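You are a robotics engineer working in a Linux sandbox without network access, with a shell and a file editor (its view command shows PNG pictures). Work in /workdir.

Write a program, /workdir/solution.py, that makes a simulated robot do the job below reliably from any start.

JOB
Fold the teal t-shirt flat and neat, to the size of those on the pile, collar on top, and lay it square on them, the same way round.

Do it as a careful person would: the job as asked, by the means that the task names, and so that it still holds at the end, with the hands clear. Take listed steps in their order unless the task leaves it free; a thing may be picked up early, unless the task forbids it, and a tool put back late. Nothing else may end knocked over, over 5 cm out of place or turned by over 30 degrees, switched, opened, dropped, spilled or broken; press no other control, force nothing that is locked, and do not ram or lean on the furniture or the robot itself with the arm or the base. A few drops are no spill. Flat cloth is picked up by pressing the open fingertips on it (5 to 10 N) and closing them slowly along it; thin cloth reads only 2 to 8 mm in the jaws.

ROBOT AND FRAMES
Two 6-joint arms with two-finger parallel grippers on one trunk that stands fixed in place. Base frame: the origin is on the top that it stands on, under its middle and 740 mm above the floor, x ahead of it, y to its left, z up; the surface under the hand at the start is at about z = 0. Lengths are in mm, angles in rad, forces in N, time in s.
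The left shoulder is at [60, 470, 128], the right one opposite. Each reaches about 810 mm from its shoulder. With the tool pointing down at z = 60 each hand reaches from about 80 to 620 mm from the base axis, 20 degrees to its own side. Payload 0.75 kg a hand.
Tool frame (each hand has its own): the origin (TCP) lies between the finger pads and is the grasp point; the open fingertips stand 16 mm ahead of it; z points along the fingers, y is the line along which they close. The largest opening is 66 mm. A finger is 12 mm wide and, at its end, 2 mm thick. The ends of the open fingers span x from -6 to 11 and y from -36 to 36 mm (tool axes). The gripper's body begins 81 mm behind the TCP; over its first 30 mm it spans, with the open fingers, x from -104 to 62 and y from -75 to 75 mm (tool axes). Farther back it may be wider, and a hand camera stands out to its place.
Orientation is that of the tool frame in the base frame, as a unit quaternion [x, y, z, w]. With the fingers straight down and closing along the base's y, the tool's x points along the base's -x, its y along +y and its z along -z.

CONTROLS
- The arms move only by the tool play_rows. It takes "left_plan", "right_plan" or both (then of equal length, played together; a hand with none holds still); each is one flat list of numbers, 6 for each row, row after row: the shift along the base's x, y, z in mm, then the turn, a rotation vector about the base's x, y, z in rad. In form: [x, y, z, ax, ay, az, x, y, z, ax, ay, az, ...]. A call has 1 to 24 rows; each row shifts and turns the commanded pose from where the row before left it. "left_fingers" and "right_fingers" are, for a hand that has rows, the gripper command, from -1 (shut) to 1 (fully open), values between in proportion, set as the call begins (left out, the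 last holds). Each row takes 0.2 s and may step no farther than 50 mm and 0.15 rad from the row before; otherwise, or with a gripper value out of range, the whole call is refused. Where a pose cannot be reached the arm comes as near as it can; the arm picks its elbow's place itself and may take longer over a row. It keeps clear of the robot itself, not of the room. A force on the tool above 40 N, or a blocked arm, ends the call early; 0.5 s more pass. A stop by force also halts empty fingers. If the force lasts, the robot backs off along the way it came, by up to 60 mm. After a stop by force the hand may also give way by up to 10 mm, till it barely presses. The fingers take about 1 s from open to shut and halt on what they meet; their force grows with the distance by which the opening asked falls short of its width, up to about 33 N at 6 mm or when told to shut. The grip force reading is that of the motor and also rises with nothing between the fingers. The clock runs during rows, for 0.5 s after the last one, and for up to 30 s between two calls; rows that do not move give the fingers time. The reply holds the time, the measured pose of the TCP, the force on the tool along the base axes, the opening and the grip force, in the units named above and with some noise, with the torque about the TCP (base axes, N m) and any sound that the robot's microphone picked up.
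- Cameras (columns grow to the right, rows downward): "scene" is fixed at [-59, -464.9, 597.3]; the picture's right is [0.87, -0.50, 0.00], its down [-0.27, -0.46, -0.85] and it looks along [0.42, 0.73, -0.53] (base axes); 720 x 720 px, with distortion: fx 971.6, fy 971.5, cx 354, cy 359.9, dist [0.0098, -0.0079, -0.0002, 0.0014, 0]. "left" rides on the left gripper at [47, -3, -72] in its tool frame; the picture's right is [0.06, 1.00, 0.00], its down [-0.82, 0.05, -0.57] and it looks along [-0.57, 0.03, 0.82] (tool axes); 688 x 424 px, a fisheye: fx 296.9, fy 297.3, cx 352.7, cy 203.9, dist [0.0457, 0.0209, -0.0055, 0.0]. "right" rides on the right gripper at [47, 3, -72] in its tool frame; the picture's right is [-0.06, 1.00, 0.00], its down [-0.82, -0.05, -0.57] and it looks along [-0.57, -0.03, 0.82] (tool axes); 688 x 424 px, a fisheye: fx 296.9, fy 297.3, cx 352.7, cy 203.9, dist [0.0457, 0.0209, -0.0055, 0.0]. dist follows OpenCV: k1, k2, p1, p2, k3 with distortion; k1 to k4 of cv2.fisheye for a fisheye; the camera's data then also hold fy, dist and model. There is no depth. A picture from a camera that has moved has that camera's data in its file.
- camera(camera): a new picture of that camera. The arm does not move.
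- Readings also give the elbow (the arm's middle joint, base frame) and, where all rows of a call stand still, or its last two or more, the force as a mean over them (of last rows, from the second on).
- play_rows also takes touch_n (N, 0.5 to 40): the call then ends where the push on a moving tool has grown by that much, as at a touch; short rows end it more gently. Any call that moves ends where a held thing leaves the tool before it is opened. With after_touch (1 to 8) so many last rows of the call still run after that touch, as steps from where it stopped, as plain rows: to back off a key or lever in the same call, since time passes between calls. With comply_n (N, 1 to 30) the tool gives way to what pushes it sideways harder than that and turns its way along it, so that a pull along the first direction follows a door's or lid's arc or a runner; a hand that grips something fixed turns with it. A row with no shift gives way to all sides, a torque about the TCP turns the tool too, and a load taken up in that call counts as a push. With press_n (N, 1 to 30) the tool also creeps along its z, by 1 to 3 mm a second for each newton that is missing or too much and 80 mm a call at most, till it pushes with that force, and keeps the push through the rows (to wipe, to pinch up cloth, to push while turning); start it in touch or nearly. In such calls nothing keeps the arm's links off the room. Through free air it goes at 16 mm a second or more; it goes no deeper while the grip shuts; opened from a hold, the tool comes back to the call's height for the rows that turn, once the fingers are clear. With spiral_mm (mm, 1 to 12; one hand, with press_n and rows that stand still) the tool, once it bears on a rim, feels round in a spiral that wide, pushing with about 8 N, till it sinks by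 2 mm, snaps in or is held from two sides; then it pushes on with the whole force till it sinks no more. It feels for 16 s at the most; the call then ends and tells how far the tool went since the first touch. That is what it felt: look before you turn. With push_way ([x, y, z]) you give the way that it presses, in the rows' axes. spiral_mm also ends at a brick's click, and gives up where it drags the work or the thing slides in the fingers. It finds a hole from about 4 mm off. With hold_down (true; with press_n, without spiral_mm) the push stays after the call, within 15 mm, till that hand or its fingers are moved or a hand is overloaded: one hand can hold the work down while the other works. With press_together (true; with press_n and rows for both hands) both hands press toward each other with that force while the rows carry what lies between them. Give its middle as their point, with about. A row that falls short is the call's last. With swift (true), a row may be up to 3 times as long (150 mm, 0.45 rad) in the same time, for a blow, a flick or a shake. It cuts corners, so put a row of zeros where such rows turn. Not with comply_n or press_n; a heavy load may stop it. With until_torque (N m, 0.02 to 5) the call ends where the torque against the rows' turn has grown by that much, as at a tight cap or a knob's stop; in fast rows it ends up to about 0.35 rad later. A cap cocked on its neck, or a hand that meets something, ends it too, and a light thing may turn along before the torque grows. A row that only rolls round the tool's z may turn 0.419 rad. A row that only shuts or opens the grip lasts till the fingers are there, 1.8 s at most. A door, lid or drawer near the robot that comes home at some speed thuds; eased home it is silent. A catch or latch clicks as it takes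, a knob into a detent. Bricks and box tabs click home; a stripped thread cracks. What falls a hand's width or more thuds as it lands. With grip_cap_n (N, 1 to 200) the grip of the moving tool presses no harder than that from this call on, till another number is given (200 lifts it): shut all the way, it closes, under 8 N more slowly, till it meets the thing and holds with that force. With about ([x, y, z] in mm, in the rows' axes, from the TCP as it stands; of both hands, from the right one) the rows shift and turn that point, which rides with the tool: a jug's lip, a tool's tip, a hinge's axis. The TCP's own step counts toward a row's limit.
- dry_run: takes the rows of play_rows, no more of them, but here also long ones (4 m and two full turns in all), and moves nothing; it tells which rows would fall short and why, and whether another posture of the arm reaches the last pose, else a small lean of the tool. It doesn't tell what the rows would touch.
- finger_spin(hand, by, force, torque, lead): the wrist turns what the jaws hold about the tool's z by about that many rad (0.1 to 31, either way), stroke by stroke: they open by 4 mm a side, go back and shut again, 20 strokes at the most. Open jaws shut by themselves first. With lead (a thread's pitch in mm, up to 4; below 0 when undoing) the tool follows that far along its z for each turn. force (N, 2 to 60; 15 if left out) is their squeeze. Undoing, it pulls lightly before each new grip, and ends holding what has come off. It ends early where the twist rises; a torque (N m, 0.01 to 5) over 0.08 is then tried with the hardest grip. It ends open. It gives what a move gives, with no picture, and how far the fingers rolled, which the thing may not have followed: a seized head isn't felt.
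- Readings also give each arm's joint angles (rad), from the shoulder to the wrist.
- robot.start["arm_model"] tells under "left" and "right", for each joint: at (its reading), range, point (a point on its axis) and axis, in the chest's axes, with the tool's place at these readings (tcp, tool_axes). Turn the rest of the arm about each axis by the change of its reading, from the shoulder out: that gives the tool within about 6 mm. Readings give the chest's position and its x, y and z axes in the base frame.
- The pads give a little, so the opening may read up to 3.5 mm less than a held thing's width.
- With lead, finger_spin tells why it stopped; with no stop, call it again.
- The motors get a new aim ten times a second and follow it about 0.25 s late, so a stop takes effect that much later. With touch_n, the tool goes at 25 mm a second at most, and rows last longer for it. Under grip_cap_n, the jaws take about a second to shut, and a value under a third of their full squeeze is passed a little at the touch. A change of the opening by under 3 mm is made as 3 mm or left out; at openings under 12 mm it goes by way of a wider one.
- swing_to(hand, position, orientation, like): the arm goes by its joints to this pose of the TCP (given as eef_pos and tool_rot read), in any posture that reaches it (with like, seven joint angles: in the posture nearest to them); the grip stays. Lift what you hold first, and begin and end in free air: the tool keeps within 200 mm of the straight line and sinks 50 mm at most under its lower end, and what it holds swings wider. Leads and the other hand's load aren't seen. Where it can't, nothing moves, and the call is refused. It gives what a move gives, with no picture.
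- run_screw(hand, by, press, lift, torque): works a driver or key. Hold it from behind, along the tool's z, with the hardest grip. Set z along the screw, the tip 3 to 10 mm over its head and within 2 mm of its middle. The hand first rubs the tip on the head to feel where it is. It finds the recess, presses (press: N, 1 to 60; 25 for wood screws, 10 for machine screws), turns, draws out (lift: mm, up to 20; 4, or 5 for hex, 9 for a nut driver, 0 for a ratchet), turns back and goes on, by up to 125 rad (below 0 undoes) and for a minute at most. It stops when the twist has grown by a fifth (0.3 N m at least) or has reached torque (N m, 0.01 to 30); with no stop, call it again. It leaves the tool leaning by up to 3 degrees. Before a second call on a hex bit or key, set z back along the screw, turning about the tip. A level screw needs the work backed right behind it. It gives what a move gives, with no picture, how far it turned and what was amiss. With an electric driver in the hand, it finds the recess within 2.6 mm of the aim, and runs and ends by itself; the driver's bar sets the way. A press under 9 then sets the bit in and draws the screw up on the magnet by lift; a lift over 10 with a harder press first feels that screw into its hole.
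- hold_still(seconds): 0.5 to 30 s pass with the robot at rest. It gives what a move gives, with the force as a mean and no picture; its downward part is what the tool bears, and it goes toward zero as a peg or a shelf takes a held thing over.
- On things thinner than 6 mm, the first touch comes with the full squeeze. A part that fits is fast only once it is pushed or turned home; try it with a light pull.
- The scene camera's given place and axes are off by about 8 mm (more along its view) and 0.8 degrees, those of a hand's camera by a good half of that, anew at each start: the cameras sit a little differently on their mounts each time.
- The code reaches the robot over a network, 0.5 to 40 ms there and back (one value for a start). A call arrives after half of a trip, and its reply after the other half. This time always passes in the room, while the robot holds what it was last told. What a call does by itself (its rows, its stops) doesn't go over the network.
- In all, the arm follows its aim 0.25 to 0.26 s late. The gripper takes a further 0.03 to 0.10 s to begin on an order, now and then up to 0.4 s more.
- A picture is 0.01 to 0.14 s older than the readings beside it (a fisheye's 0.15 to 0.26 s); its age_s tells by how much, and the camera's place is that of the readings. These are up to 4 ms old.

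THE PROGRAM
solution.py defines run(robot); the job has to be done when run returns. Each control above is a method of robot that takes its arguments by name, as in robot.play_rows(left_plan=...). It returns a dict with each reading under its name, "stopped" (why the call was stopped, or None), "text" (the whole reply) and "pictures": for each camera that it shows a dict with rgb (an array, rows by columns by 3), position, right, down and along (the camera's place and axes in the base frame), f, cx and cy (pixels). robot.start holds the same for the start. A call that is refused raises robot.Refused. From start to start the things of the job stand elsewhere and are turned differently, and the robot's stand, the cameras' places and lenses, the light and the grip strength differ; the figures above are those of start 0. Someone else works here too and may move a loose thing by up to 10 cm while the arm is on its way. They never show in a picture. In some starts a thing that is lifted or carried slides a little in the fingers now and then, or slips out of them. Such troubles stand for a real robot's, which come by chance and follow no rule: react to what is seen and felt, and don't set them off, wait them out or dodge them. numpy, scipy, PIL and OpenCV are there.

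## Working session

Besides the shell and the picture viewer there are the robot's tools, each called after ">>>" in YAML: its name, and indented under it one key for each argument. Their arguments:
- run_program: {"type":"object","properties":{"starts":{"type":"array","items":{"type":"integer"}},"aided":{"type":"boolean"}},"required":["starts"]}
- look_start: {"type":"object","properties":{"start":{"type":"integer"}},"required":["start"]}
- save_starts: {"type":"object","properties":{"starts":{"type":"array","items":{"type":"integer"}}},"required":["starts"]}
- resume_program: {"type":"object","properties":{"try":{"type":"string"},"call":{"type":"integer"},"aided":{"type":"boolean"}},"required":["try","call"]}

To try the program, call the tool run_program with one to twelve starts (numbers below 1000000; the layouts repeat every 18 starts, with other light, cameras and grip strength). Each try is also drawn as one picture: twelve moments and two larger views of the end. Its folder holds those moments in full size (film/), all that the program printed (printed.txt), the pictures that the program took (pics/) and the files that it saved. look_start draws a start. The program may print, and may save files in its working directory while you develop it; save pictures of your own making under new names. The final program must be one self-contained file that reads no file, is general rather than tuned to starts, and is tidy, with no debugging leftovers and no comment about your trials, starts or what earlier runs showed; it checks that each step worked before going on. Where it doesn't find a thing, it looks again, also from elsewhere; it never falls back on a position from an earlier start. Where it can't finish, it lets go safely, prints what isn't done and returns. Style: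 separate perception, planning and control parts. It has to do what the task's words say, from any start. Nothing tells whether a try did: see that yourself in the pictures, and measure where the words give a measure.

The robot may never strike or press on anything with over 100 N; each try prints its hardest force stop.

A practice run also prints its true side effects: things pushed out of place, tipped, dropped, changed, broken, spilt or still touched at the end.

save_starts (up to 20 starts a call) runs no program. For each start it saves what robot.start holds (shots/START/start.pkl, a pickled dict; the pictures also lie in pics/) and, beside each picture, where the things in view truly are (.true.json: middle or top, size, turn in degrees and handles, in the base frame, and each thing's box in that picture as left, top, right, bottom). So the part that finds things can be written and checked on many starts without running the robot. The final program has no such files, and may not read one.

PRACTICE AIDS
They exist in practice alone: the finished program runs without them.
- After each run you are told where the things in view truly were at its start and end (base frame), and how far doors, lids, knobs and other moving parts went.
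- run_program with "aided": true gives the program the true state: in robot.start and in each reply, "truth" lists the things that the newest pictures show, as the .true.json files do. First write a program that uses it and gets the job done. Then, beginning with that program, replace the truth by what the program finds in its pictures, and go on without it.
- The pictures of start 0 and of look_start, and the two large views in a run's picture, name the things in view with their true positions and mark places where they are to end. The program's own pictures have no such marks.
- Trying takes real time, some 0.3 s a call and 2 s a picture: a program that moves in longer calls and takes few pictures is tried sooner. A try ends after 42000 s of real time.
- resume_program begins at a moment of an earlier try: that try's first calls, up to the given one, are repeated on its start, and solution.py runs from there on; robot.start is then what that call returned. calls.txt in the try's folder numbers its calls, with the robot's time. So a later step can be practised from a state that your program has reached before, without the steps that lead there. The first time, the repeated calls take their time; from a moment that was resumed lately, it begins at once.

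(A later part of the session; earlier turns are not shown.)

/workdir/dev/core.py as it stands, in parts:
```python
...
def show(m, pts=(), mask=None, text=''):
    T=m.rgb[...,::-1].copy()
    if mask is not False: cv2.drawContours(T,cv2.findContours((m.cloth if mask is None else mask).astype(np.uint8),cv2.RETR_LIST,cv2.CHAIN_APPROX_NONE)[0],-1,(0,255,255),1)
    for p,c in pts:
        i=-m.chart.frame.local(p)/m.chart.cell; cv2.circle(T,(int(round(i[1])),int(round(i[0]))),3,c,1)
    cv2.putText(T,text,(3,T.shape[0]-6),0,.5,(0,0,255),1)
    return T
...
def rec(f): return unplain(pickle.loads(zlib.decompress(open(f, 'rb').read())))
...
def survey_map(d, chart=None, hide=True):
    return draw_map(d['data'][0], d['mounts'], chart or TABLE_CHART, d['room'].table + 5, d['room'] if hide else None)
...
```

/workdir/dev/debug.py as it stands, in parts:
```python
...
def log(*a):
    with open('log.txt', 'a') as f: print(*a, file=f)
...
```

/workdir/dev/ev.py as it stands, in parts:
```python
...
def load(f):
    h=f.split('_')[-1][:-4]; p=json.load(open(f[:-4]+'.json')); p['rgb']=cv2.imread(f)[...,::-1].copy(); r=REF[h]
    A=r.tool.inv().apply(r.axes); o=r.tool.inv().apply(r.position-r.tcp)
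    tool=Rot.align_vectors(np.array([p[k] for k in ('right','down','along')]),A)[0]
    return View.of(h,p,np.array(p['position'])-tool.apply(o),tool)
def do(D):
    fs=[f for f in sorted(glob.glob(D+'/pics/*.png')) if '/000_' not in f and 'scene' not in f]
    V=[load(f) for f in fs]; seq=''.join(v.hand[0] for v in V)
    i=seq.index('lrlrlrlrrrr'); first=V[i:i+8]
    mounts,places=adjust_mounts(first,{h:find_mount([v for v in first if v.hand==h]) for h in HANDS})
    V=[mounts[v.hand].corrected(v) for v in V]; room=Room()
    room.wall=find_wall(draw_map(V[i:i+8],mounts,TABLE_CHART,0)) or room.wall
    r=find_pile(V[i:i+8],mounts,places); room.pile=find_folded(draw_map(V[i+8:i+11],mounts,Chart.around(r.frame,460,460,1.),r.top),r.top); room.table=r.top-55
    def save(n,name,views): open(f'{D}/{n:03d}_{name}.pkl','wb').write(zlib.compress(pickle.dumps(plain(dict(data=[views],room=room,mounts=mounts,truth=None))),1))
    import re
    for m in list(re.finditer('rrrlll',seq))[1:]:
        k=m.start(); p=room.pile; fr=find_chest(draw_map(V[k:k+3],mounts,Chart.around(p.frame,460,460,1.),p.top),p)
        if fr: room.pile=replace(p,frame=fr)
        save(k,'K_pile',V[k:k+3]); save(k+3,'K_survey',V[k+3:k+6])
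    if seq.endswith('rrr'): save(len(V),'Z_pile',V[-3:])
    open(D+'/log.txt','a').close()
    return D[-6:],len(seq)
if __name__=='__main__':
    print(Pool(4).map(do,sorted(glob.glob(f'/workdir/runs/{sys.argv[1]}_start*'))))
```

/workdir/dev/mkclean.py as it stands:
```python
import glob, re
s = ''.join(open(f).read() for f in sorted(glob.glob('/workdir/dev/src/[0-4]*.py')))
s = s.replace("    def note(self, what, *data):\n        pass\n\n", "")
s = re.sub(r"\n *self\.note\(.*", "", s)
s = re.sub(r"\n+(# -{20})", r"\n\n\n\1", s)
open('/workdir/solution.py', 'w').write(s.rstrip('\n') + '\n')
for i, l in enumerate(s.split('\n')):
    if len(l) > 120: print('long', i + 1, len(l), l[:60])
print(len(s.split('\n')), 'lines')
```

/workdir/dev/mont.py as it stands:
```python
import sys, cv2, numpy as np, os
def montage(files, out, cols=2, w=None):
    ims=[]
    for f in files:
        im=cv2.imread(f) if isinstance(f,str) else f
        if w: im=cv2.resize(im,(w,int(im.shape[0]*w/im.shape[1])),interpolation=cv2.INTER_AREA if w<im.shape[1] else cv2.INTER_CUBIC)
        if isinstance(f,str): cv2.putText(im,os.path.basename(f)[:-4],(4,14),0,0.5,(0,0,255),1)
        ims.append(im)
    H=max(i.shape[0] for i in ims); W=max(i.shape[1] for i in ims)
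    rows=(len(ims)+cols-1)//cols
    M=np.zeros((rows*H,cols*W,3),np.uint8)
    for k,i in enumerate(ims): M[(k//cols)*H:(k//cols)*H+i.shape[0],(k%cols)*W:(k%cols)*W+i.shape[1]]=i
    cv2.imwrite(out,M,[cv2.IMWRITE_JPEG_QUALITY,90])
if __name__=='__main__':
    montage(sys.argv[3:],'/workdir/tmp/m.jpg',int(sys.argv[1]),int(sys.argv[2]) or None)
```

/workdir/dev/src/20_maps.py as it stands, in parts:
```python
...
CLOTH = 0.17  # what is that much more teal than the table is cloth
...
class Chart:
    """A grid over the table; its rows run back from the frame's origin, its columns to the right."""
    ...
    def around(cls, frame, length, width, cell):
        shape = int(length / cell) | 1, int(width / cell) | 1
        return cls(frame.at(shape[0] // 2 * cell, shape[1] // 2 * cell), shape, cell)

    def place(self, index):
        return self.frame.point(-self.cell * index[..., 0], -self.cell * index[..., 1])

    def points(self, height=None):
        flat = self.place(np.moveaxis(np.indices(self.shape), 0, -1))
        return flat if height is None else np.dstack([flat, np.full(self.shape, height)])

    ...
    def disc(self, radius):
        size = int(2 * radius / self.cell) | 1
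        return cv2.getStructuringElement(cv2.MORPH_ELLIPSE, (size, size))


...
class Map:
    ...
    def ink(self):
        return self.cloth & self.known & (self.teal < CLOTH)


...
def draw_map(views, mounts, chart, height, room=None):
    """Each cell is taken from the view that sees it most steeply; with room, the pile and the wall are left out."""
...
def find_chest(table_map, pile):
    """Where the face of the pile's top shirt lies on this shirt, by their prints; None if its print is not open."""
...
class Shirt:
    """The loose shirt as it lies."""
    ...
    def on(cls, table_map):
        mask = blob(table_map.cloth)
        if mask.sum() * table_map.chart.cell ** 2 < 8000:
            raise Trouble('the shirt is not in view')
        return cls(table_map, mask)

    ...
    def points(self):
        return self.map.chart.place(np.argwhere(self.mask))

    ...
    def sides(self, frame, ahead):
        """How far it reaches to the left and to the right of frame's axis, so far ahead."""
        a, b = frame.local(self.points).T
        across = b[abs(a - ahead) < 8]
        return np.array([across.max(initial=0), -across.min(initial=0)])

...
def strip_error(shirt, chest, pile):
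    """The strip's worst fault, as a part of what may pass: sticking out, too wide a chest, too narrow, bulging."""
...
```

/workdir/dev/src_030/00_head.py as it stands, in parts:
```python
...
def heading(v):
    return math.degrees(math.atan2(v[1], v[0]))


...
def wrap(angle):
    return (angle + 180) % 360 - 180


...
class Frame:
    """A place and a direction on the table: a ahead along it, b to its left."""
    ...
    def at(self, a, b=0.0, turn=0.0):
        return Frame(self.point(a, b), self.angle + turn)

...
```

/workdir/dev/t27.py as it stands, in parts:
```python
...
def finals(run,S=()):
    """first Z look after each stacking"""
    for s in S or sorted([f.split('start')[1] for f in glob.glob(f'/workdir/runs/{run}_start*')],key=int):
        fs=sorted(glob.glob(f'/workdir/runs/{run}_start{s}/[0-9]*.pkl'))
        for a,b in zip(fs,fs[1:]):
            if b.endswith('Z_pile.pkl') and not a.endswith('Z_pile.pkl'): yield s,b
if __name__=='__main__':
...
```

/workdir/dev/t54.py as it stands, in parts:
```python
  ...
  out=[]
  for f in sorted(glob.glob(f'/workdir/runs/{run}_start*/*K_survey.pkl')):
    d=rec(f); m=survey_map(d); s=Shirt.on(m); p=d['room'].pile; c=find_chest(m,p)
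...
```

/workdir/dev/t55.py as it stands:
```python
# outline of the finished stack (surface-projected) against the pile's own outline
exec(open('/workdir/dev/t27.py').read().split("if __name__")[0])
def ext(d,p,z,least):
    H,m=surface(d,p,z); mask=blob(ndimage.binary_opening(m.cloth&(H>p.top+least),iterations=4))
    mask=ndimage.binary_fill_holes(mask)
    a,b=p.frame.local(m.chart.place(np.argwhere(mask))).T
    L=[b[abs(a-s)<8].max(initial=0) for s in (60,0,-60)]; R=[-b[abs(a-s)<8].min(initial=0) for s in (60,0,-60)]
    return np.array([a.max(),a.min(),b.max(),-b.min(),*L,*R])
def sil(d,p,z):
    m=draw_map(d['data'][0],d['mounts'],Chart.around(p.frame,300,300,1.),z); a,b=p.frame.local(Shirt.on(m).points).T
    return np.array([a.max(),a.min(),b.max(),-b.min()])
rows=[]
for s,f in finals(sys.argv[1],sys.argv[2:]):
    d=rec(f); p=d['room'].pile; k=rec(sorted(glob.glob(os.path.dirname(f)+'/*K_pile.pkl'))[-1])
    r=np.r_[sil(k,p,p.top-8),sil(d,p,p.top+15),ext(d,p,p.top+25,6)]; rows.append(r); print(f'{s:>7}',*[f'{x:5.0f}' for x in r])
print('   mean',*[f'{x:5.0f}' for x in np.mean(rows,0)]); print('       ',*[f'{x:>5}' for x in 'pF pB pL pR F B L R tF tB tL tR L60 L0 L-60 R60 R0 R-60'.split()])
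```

View /workdir/tmp/m.jpg

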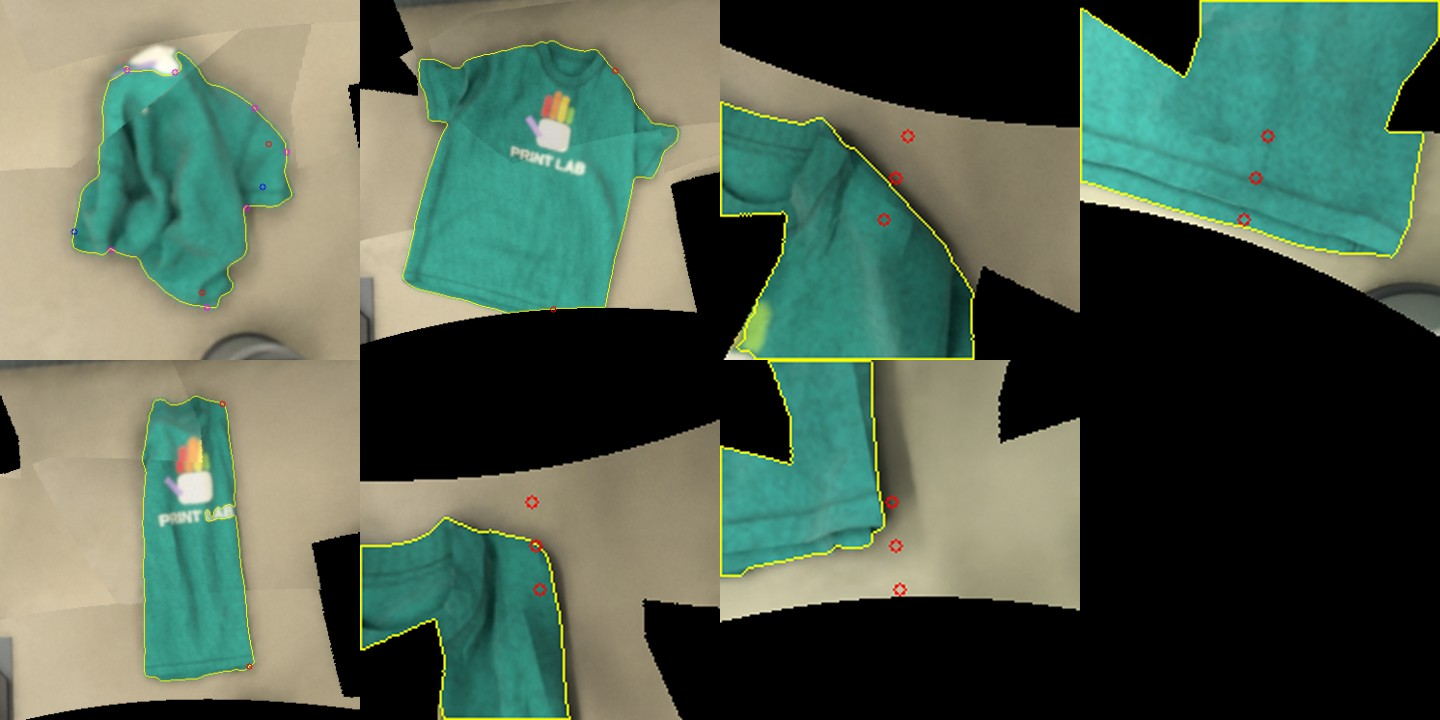

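```bash
cd /workdir/dev; cat > t57.py <<'E'
# direction of the heap by several ways of finding its print
exec(open('/workdir/dev/core.py').read())
from multiprocessing import Pool
def do(D):
    fs=sorted(glob.glob(D+'/*A_survey.pkl'))
    if not fs: return
    try: d=rec(fs[0]); m=survey_map(d); s=Shirt.on(m)
    except Exception as e: return
    n=int(D.split('start')[1])%18
    t=[t for c in ('scene','left','right') for t in json.load(open(f'/workdir/shots/{n}/pics/000_{c}.true.json'))['things'] if 'own_corners' in t][0]
    c=np.array(t['own_corners']); true=heading(c[3]-c[2])+90; ch=m.chart; mask=s.mask.astype(np.uint8)
    def res(ink): return (ink.sum()*4, wrap(heading(s.points.mean(0)-np.median(ch.place(np.argwhere(ink)),0))-true)) if ink.any() else (0,999)
    old=cv2.morphologyEx(mask,cv2.MORPH_CLOSE,ch.disc(5))&(m.teal<CLOTH)>0
    each=[draw_map([v],d['mounts'],ch,d['room'].table+5,d['room']) for v in d['data'][0]]
    near=cv2.dilate(mask,ch.disc(20))>0
    uni=np.any([e.ink for e in each],0)&near
    red=m.rgb[...,0].astype(float); ring=(cv2.dilate(mask,ch.disc(50))>0)&~near&m.known
    bright=near&m.known&(red>1.12*np.percentile(red[ring],95))
    return (D[-16:],*res(old),*res(uni),*res(bright),*res((m.ink&s.mask)|bright))
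R=[r for r in Pool(2).map(do,sorted(glob.glob('/workdir/runs/01[1-9]_start*')+glob.glob('/workdir/runs/032_start*'))) if r]
A=np.array([r[1:] for r in R],float); print(len(R)); print(np.percentile(A,[0,2,10,50,90,98,100],axis=0).round())
for r in R:
    if min(r[1::2])<100: print(r[0],np.round(r[1:]))
E
timeout 560 python3 t57.py | head -50
```

```text
120
[[ 100.  -13.  124.  -10.    0.   -4.   96.  -13.]
 [ 179.  -10. 1162.   -9.    0.   -4.  273.   -8.]
 [ 772.   -6. 1200.   -8.    0.   -3.  826.   -5.]
 [1160.   -1. 1988.   -4.  216.    3. 1210.   -1.]
 [1236.    5. 2733.   -1.  994.  999. 1765.    4.]
 [1289.    8. 2960.    2. 1207.  999. 1904.    7.]
 [1324.   46. 3096.   16. 1320.  999. 1964.    8.]]
/runs/011_start0 [1232.   -0. 1984.   -8.    0.  999. 1164.   -0.]
runs/011_start16 [1188.    2. 2728.   -5.    0.  999. 1148.    2.]
/runs/011_start3 [ 840.   -1. 1952.   -2.    0.  999.  768.   -2.]
/runs/011_start7 [ 164.    5. 2256.   -3.    0.  999.  136.    6.]
/runs/011_start9 [1196.   -1. 2116.   -9.    0.  999. 1164.   -2.]
/012_start318394 [ 592.    7. 2072.   -4.    0.  999.  544.    7.]
/012_start413711 [1148.    6. 1704.    2.   44.    7. 1160.    7.]
/012_start443147 [1104.   -0. 2232.   -1.    0.  999. 1068.   -1.]
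/012_start451281 [ 820.   -5. 1140.   -5.    0.  999.  780.   -5.]
/012_start560906 [1076.   -1. 2316.   -1.    0.  999. 1040.   -1.]
/012_start787209 [1272.   -3. 1248.   -3.    0.  999. 1172.   -3.]
/013_start175398 [1192.    6. 2888.   -3.    0.  999. 1148.    6.]
/013_start220894 [1168.    2. 2728.   -6.    0.  999. 1140.    2.]
/013_start344793 [ 956.   -3. 2040.   -3.    0.  999.  940.   -3.]
/013_start757901 [1228.   -2. 1252.   -2.    0.  999. 1160.   -2.]
/013_start770940 [1300.   -1. 2000.   -9.    0.  999. 1224.   -1.]
/013_start787667 [1108.   -1. 2104.   -1.    0.  999. 1084.   -1.]
/013_start808770 [1160.    1. 1800.   -5.    0.  999. 1140.    1.]
/014_start337807 [1168.   -0. 1780.   -5.    0.  999. 1112.    1.]
/014_start639808 [1248.    1. 2808.   -6.    0.  999. 1216.    1.]
/014_start846801 [1160.   -1. 1972.   -8.    0.  999. 1124.   -1.]
/014_start883937 [1160.   -1. 1716.   -8.    0.  999. 1128.   -1.]
/014_start885191 [1144.    1. 2176.   -1.    0.  999. 1108.   -0.]
/014_start908886 [1176.   -0. 1256.   -0.    0.  999. 1156.   -0.]
/015_start264510 [1208.   -1. 1912.   -9.    0.  999. 1148.   -1.]
/015_start299871 [1152.   -0. 2116.   -8.    8.    2. 1128.    1.]
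s/015_start37918 [ 572.    7. 2012.   -5.    0.  999.  524.    8.]
/015_start632972 [ 988.   -7. 2064.   -4.    0.  999.  968.   -7.]
/015_start886197 [ 880.   -6. 1196.   -4.    0.  999.  828.   -6.]
/015_start967478 [1164.    4. 2520.   -5.    0.  999. 1124.    3.]
/016_start215449 [ 176.    3. 2100.   -3.    0.  999.  128.  -13.]
/017_start100253 [1124.   -3. 1172.   -3.    0.  999. 1100.   -3.]
s/017_start19111 [1176.   -5. 1200.   -5.    0.  999. 1148.   -5.]
/017_start312885 [1168.   -1. 1992.   -9.    0.  999. 1120.   -1.]
/017_start355200 [1308.    4. 3096.   -4.   20.    4. 1284.    4.]
/017_start419724 [1216.   -1. 1952.   -8.    0.  999. 1132.   -1.]
/017_start733161 [ 844.   -3. 2112.   -2.    0.  999.  764.   -2.]
/017_start903461 [1124.   -1. 2116.   -1.    0.  999. 1096.   -1.]
/018_start194555 [1240.   -3. 1184.   -4.    0.  999. 1144.   -4.]
/018_start317627 [1180.    7. 1656.    1.    0.  999. 1144.    7.]
s/018_start92820 [184. -13. 124.  16.   0. 999.  96.  -7.]
/019_start263451 [1004.   -3. 1176.   -4.    0.  999.  976.   -4.]
```

```bash
cd /workdir/dev
sed -i "s/if b.endswith('Z_pile.pkl') and not a.endswith('Z_pile.pkl')/if b.endswith(os.environ.get('ST','Z')+'_pile.pkl') and not a.endswith(b[-10:])/" t27.py; python3 t27.py 032 | cut -c1-110; echo; ST=Y python3 t27.py 032; python3 t55.py 032 | tail -2;  ST=Y python3 t55.py 032
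```

```text
21027 L3 h[17 34 40] sd 7.9 print [-3  5] 2 err 9 thick 33 neck [96, 5] hem [[97, 17], [75, -51]] sl [[16, 55]
209526 L6 h[15 27 36] sd 7.1 print [-2  3] -1 err 10 thick 33 neck [98, 5] hem [[96, 53], [81, -39]] sl [[39, 
294535 L1 h[18 29 41] sd 5.9 print [-1  1] 3 err 7 thick 37 neck [94, 15] hem [[88, 26], [91, -32]] sl [[3, 60
424332 L0 h[20 30 40] sd 6.5 print [-2  5] 2 err 15 thick 33 neck [87, 19] hem [[88, 43], [78, -75]] sl [[24, 
471219 L15 h[17 30 38] sd 7.0 print [-2 -6] -2 err 10 thick 32 neck [94, -3] hem [[89, 21], [78, -40]] sl [[11
485446 L4 h[20 29 41] sd 6.5 print [-3 11] 3 err 17 thick 36 neck [99, 15] hem [[86, 45], [76, -18]] sl [[58, 
531520 L16 h[18 34 40] sd 7.3 print [-3 -6] 0 err 8 thick 31 neck [93, -3] hem [[82, 1], [73, -35]] sl [[-2, 5
582647 L5 h[23 32 45] sd 6.7 print [2 1] 0 err 7 thick 42 neck [100, -5] hem [[99, 39], [94, -49]] sl [[23, 39
749713 L13 h[18 30 41] sd 8.2 print [-2  1] 0 err 6 thick 34 neck [93, 3] hem [[103, 46], [51, -41]] sl [[24, 
852003 L9 h[22 36 46] sd 7.9 print [-6 -9] -10 err 28 thick 39 neck [95, -12] hem [[88, -3], [76, -29]] sl [[2
900408 L12 h[18 29 39] sd 6.4 print [-4  1] 1 err 12 thick 36 neck [91, 9] hem [[95, 23], [82, -64]] sl [[7, 5

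21027 L3 h[16 23 29] sd 3.8 print [-1 10] 2 err 14 thick 25 neck [97, 10] hem [[96, 19], [76, -47]] sl [[14, 55], [33, -7]]
209526 L6 h[11 20 29] sd 5.2 print [-5  5] -2 err 8 thick 22 neck [98, 3] hem [[95, 51], [79, -39]] sl [[38, 43], [26, -26]]
294535 L1 h[14 20 29] sd 4.3 print [-1  3] 3 err 9 thick 24 neck [94, 16] hem [[90, 26], [92, -31]] sl [[2, 61], [37, -42]]
424332 L0 h[14 23 30] sd 5.5 print [-5  7] 2 err 13 thick 23 neck [86, 21] hem [[87, 44], [81, -76]] sl [[25, 49], [44, -28]]
471219 L15 h[14 21 30] sd 5.2 print [-3 -4] -1 err 10 thick 21 neck [94, -1] hem [[89, 22], [79, -41]] sl [[9, 59], [36, -3]]
485446 L4 h[17 21 27] sd 3.8 print [-4 10] 2 err 14 thick 20 neck [99, 17] hem [[86, 45], [78, -18]] sl [[58, 36], [40, -44]]
531520 L16 h[18 23 29] sd 3.5 print [-4 -5] 0 err 9 thick 29 neck [93, 0] hem [[82, 4], [76, -34]] sl [[-4, 59], [20, 7]]
582647 L5 h[16 23 33] sd 5.1 print [ 0 -2] -1 err 4 thick 27 neck [98, -9] hem [[97, 41], [94, -54]] sl [[20, 39], [38, -51]]
749713 L13 h[11 20 34] sd 6.9 print [-3  5] 0 err 5 thick 24 neck [95, 7] hem [[101, 49], [52, -39]] sl [[24, 59], [20, -33]]
852003 L9 h[17 24 34] sd 6.0 print [-6 -5] -8 err 20 thick 25 neck [95, -11] hem [[88, 2], [82, -29]] sl [[22, 47], [32, -15]]
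900408 L12 h[14 21 30] sd 4.8 print [-6  4] 2 err 11 thick 25 neck [85, 11] hem [[96, 28], [81, -66]] sl [[4, 56], [14, -61]]
   mean   113  -111    94    93   112  -116    92    97   111  -109    91    95    85    85    81    91    87    80
           pF    pB    pL    pR     F     B     L     R    tF    tB    tL    tR   L60    L0  L-60   R60    R0  R-60
  21027   114  -110    94    94   114  -116    87    95   115  -114    86    99    86    84    83    97    90    86
 209526   112  -112    94    92   109  -116    85    93   108  -101    88    92    82    88    83    91    83    78
 294535   114  -109    93    93   112  -110    95    82   113  -101    98    84    94    87    85    84    80    70
 424332   112  -111    95    92   110  -118   104   106   111   -98   108   103   100   104    88   103    93    80
 471219   114  -111    94    94   111  -119    84    93   111  -122    87    94    81    84    82    94    89    75
 485446   115  -110    95    92   111  -117   101    88   109  -111   101    90    95   100    85    90    80    74
 531520   112  -112    94    94   109  -119    85    96   110  -120    86    94    81    84    79    93    94    85
 582647   112  -109    91    94   112  -112    91    88   112  -109    87    91    87    82    79    86    78    79
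 749713   114  -110    95    92   110  -114    93    83   108  -102    91    85    91    85    80    85    80    79
 852003   113  -113    96    93   110  -118    87   102   108  -104    86    99    64    83    79    99    88    79
 900408   114  -110    94    93   110  -115    87   104   110  -114    89   100    83    85    80    90    96    81
   mean   113  -111    94    93   111  -116    91    94   110  -109    92    94    86    88    82    92    86    79
           pF    pB    pL    pR     F     B     L     R    tF    tB    tL    tR   L60    L0  L-60   R60    R0  R-60
```

View /workdir/tmp/m.jpg

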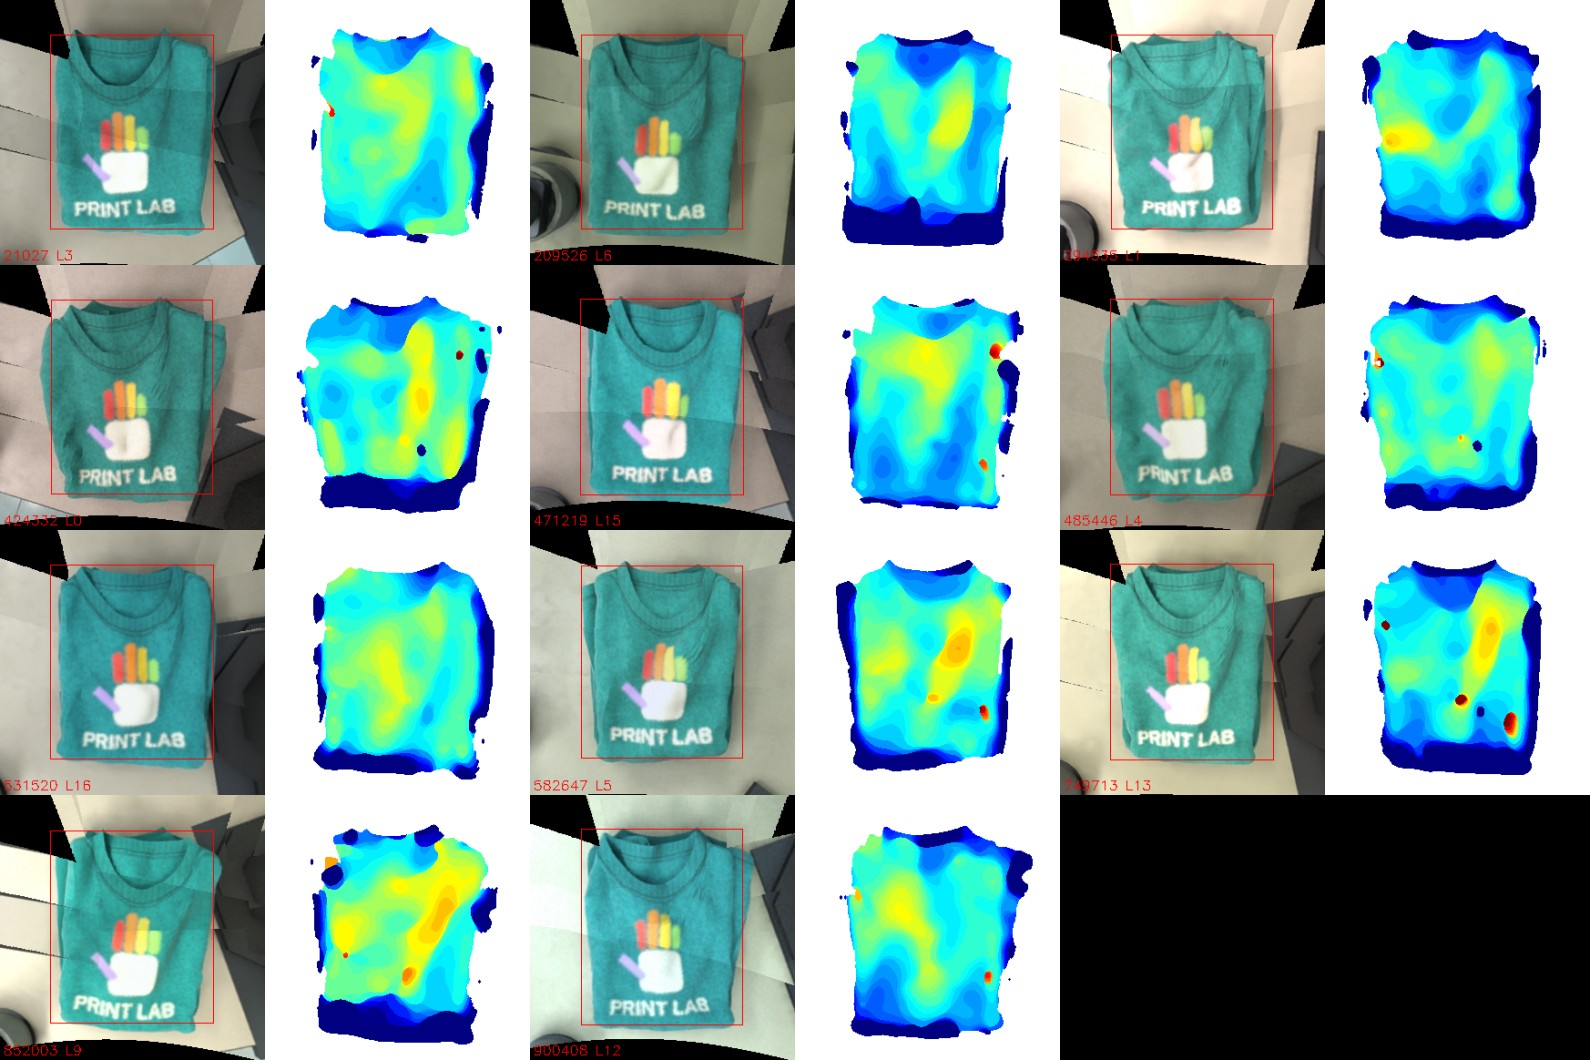

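```bash
cd /workdir/dev; cat > t58.py <<'E'
# strips before and after creasing
exec(open('/workdir/dev/core.py').read())
ims=[]
for D in sorted(glob.glob(f'/workdir/runs/{sys.argv[1]}_start*')):
    C=sorted(glob.glob(D+'/*C_survey.pkl')); K=sorted(glob.glob(D+'/*K_survey.pkl'))
    if not C: continue
    txt=D[-6:]+' '+open(D+'/log.txt').readline()[8:].strip(); out=txt
    for f in (C[-1],K[-1]):
        d=rec(f); m=survey_map(d); s=Shirt.on(m); p=d['room'].pile; c=find_chest(m,p)
        out+=f' | {strip_error(s,c,p):.2f} '+str([s.sides(c,p.length/2-a).round().astype(int).tolist() for a in (50,130,220,300,390)]).replace(', ',',')
        ims.append(show(survey_map(d,Chart.around(Frame(s.points.mean(0),0.),490,260,1.25)),[],False,txt))
    print(out)
montage(ims,'/workdir/tmp/m.jpg',8,190)
E
python3 t58.py 032; grep -h "pressed" ../runs/032_start21027/log.txt | grep '^[CY]' | cut -c1-130
```

```text
209526 6 2 | 0.55 [[71,82],[76,95],[81,82],[81,82],[81,82]] | 0.77 [[70,88],[77,93],[83,82],[85,80],[86,80]]
t21027 6 2 | 0.76 [[68,87],[76,98],[83,82],[82,81],[82,78]] | 1.04 [[69,90],[74,99],[83,83],[84,82],[82,80]]
294535 10 1 | 0.64 [[68,57],[78,81],[80,66],[76,70],[69,81]] | 0.56 [[71,61],[80,83],[82,67],[78,72],[69,81]]
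471219 10 1 | 0.64 [[82,74],[86,78],[88,73],[85,72],[82,71]] | 0.84 [[82,75],[88,80],[90,73],[87,72],[82,71]]
531520 6 2 | 0.73 [[83,73],[87,75],[93,73],[93,73],[91,72]] | 0.63 [[79,77],[86,77],[93,77],[92,75],[90,76]]
582647 10 1 | 0.59 [[69,68],[74,93],[78,73],[76,74],[74,77]] | 0.64 [[71,72],[74,99],[77,73],[76,76],[73,80]]
852003 10 1 | 0.62 [[72,79],[74,98],[74,83],[66,86],[57,88]] | 0.66 [[71,81],[74,100],[75,84],[69,83],[62,85]]
900408 6 2 | 0.64 [[65,81],[78,88],[87,71],[92,66],[96,65]] | 0.43 [[67,81],[79,86],[87,75],[88,73],[90,73]]
C pressed t=200.0 w=1594 | l [458 162  12] e=[  0.7  -0.9 -15.1] yaw=-87 tilt=[1 0] g=62.8 F=[ 2 -1 12]
C pressed t=205.8 w=1637 | l [323 152  12] e=[ -0.7  -2.  -15. ] yaw=-86 tilt=[ 1 -2] g=62.6 F=[-1  1 14]
C pressed t=211.7 w=1670 | l [188 143  12] e=[  0.9  -2.2 -15.1] yaw=-86 tilt=[ 1 -1] g=62.4 F=[0 0 8]
C pressed t=217.7 w=1714 | l [198  11  12] e=[  1.2  -2.9 -15.6] yaw=-86 tilt=[ 0 -1] g=62.2 F=[ 1 -1 11]
C pressed t=223.5 w=1754 | l [332  21  12] e=[  0.9  -1.3 -14.6] yaw=-86 tilt=[ 1 -1] g=62.4 F=[-1  0  9]
C pressed t=229.4 w=1793 | l [467  30  12] e=[  1.5  -0.2 -12.8] yaw=-86 tilt=[  1 -10] g=62.6 F=[-1  1  9]
Y pressed t=310.4 w=2800 | r [ 121 -174   68] e=[  0.6   2.1 -15.4] yaw=69 tilt=[0 0] g=45.8 F=[0 0 4]
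Y pressed t=316.2 w=2858 | r [  78 -285   68] e=[-2.5 -3.5 -9.8] yaw=70 tilt=[ -7 -16] g=45.8 F=[0 0 3]
Y pressed t=321.9 w=2914 | r [ 100 -230   68] e=[  2.3   4.3 -14.6] yaw=69 tilt=[-1 -1] g=45.8 F=[1 0 4]
Y pressed t=327.7 w=2977 | r [ 214 -210   68] e=[  3.9   1.7 -16.9] yaw=69 tilt=[0 1] g=45.6 F=[1 0 4]
Y pressed t=333.6 w=3032 | r [ 172 -321   68] e=[ 0.8 -2.  -9.8] yaw=69 tilt=[ -6 -16] g=45.8 F=[-1  0  4]
Y pressed t=339.2 w=3085 | r [ 193 -265   68] e=[  0.7   2.5 -13.9] yaw=69 tilt=[ 0 -1] g=45.8 F=[0 0 3]
```

View /workdir/tmp/m.jpg

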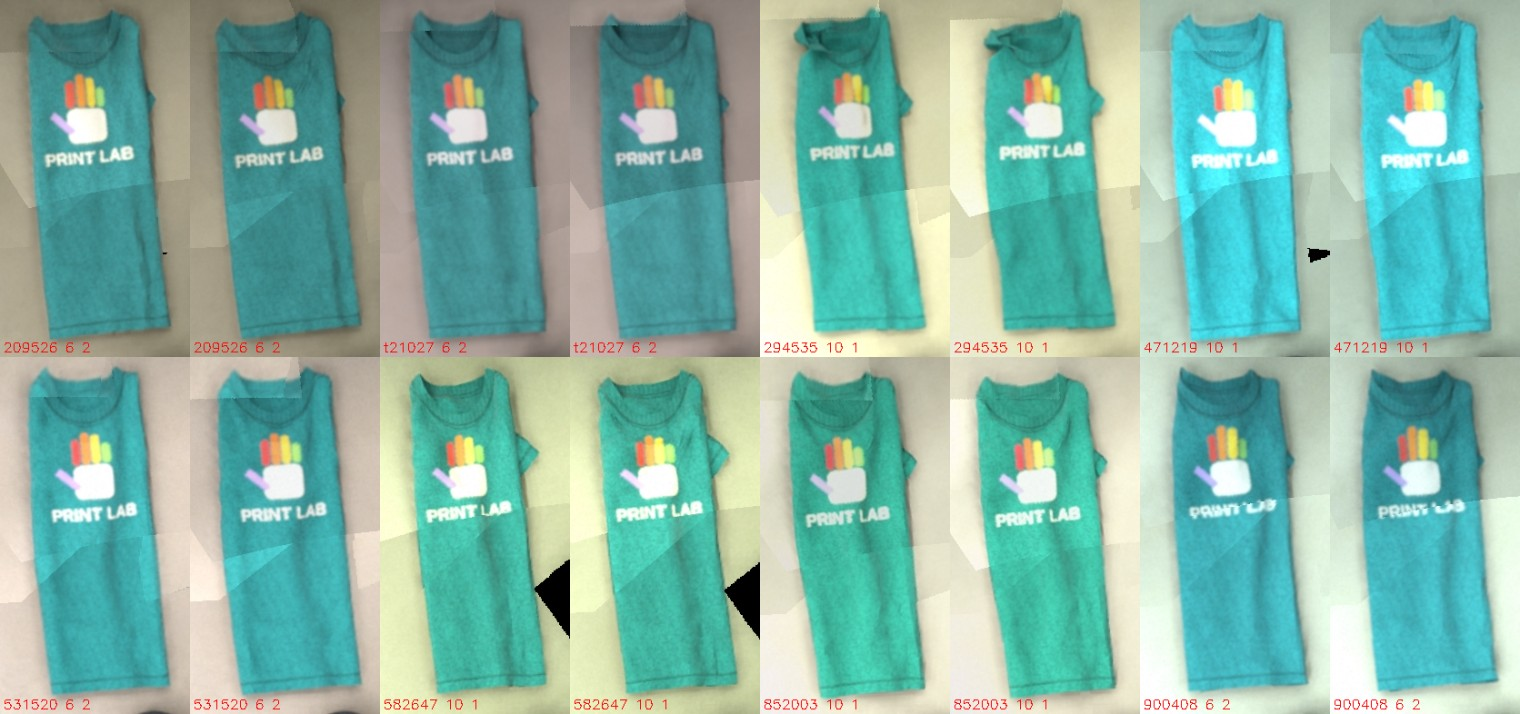

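```bash
cd /workdir/dev; python3 - <<'E'
exec(open('core.py').read())
ims=[]
for s in (582647,749713):
    for n in 'KZY':
        d=rec(sorted(glob.glob(f'../runs/032_start{s}/*{n}_pile.pkl'))[-1]); p=d['room'].pile
        m=draw_map(d['data'][0][2:],d['mounts'],Chart.around(p.frame.at(25),180,210,.42),p.top+(0 if n=='K' else 24))
        g=m.rgb[...,1].astype(float); g=np.clip((g/np.median(g)-1)*420+140,0,255).astype(np.uint8); ims.append(cv2.cvtColor(g,cv2.COLOR_GRAY2BGR))
montage(ims,'/workdir/tmp/m.jpg',3,480)
E
```

```text
(no output)
```

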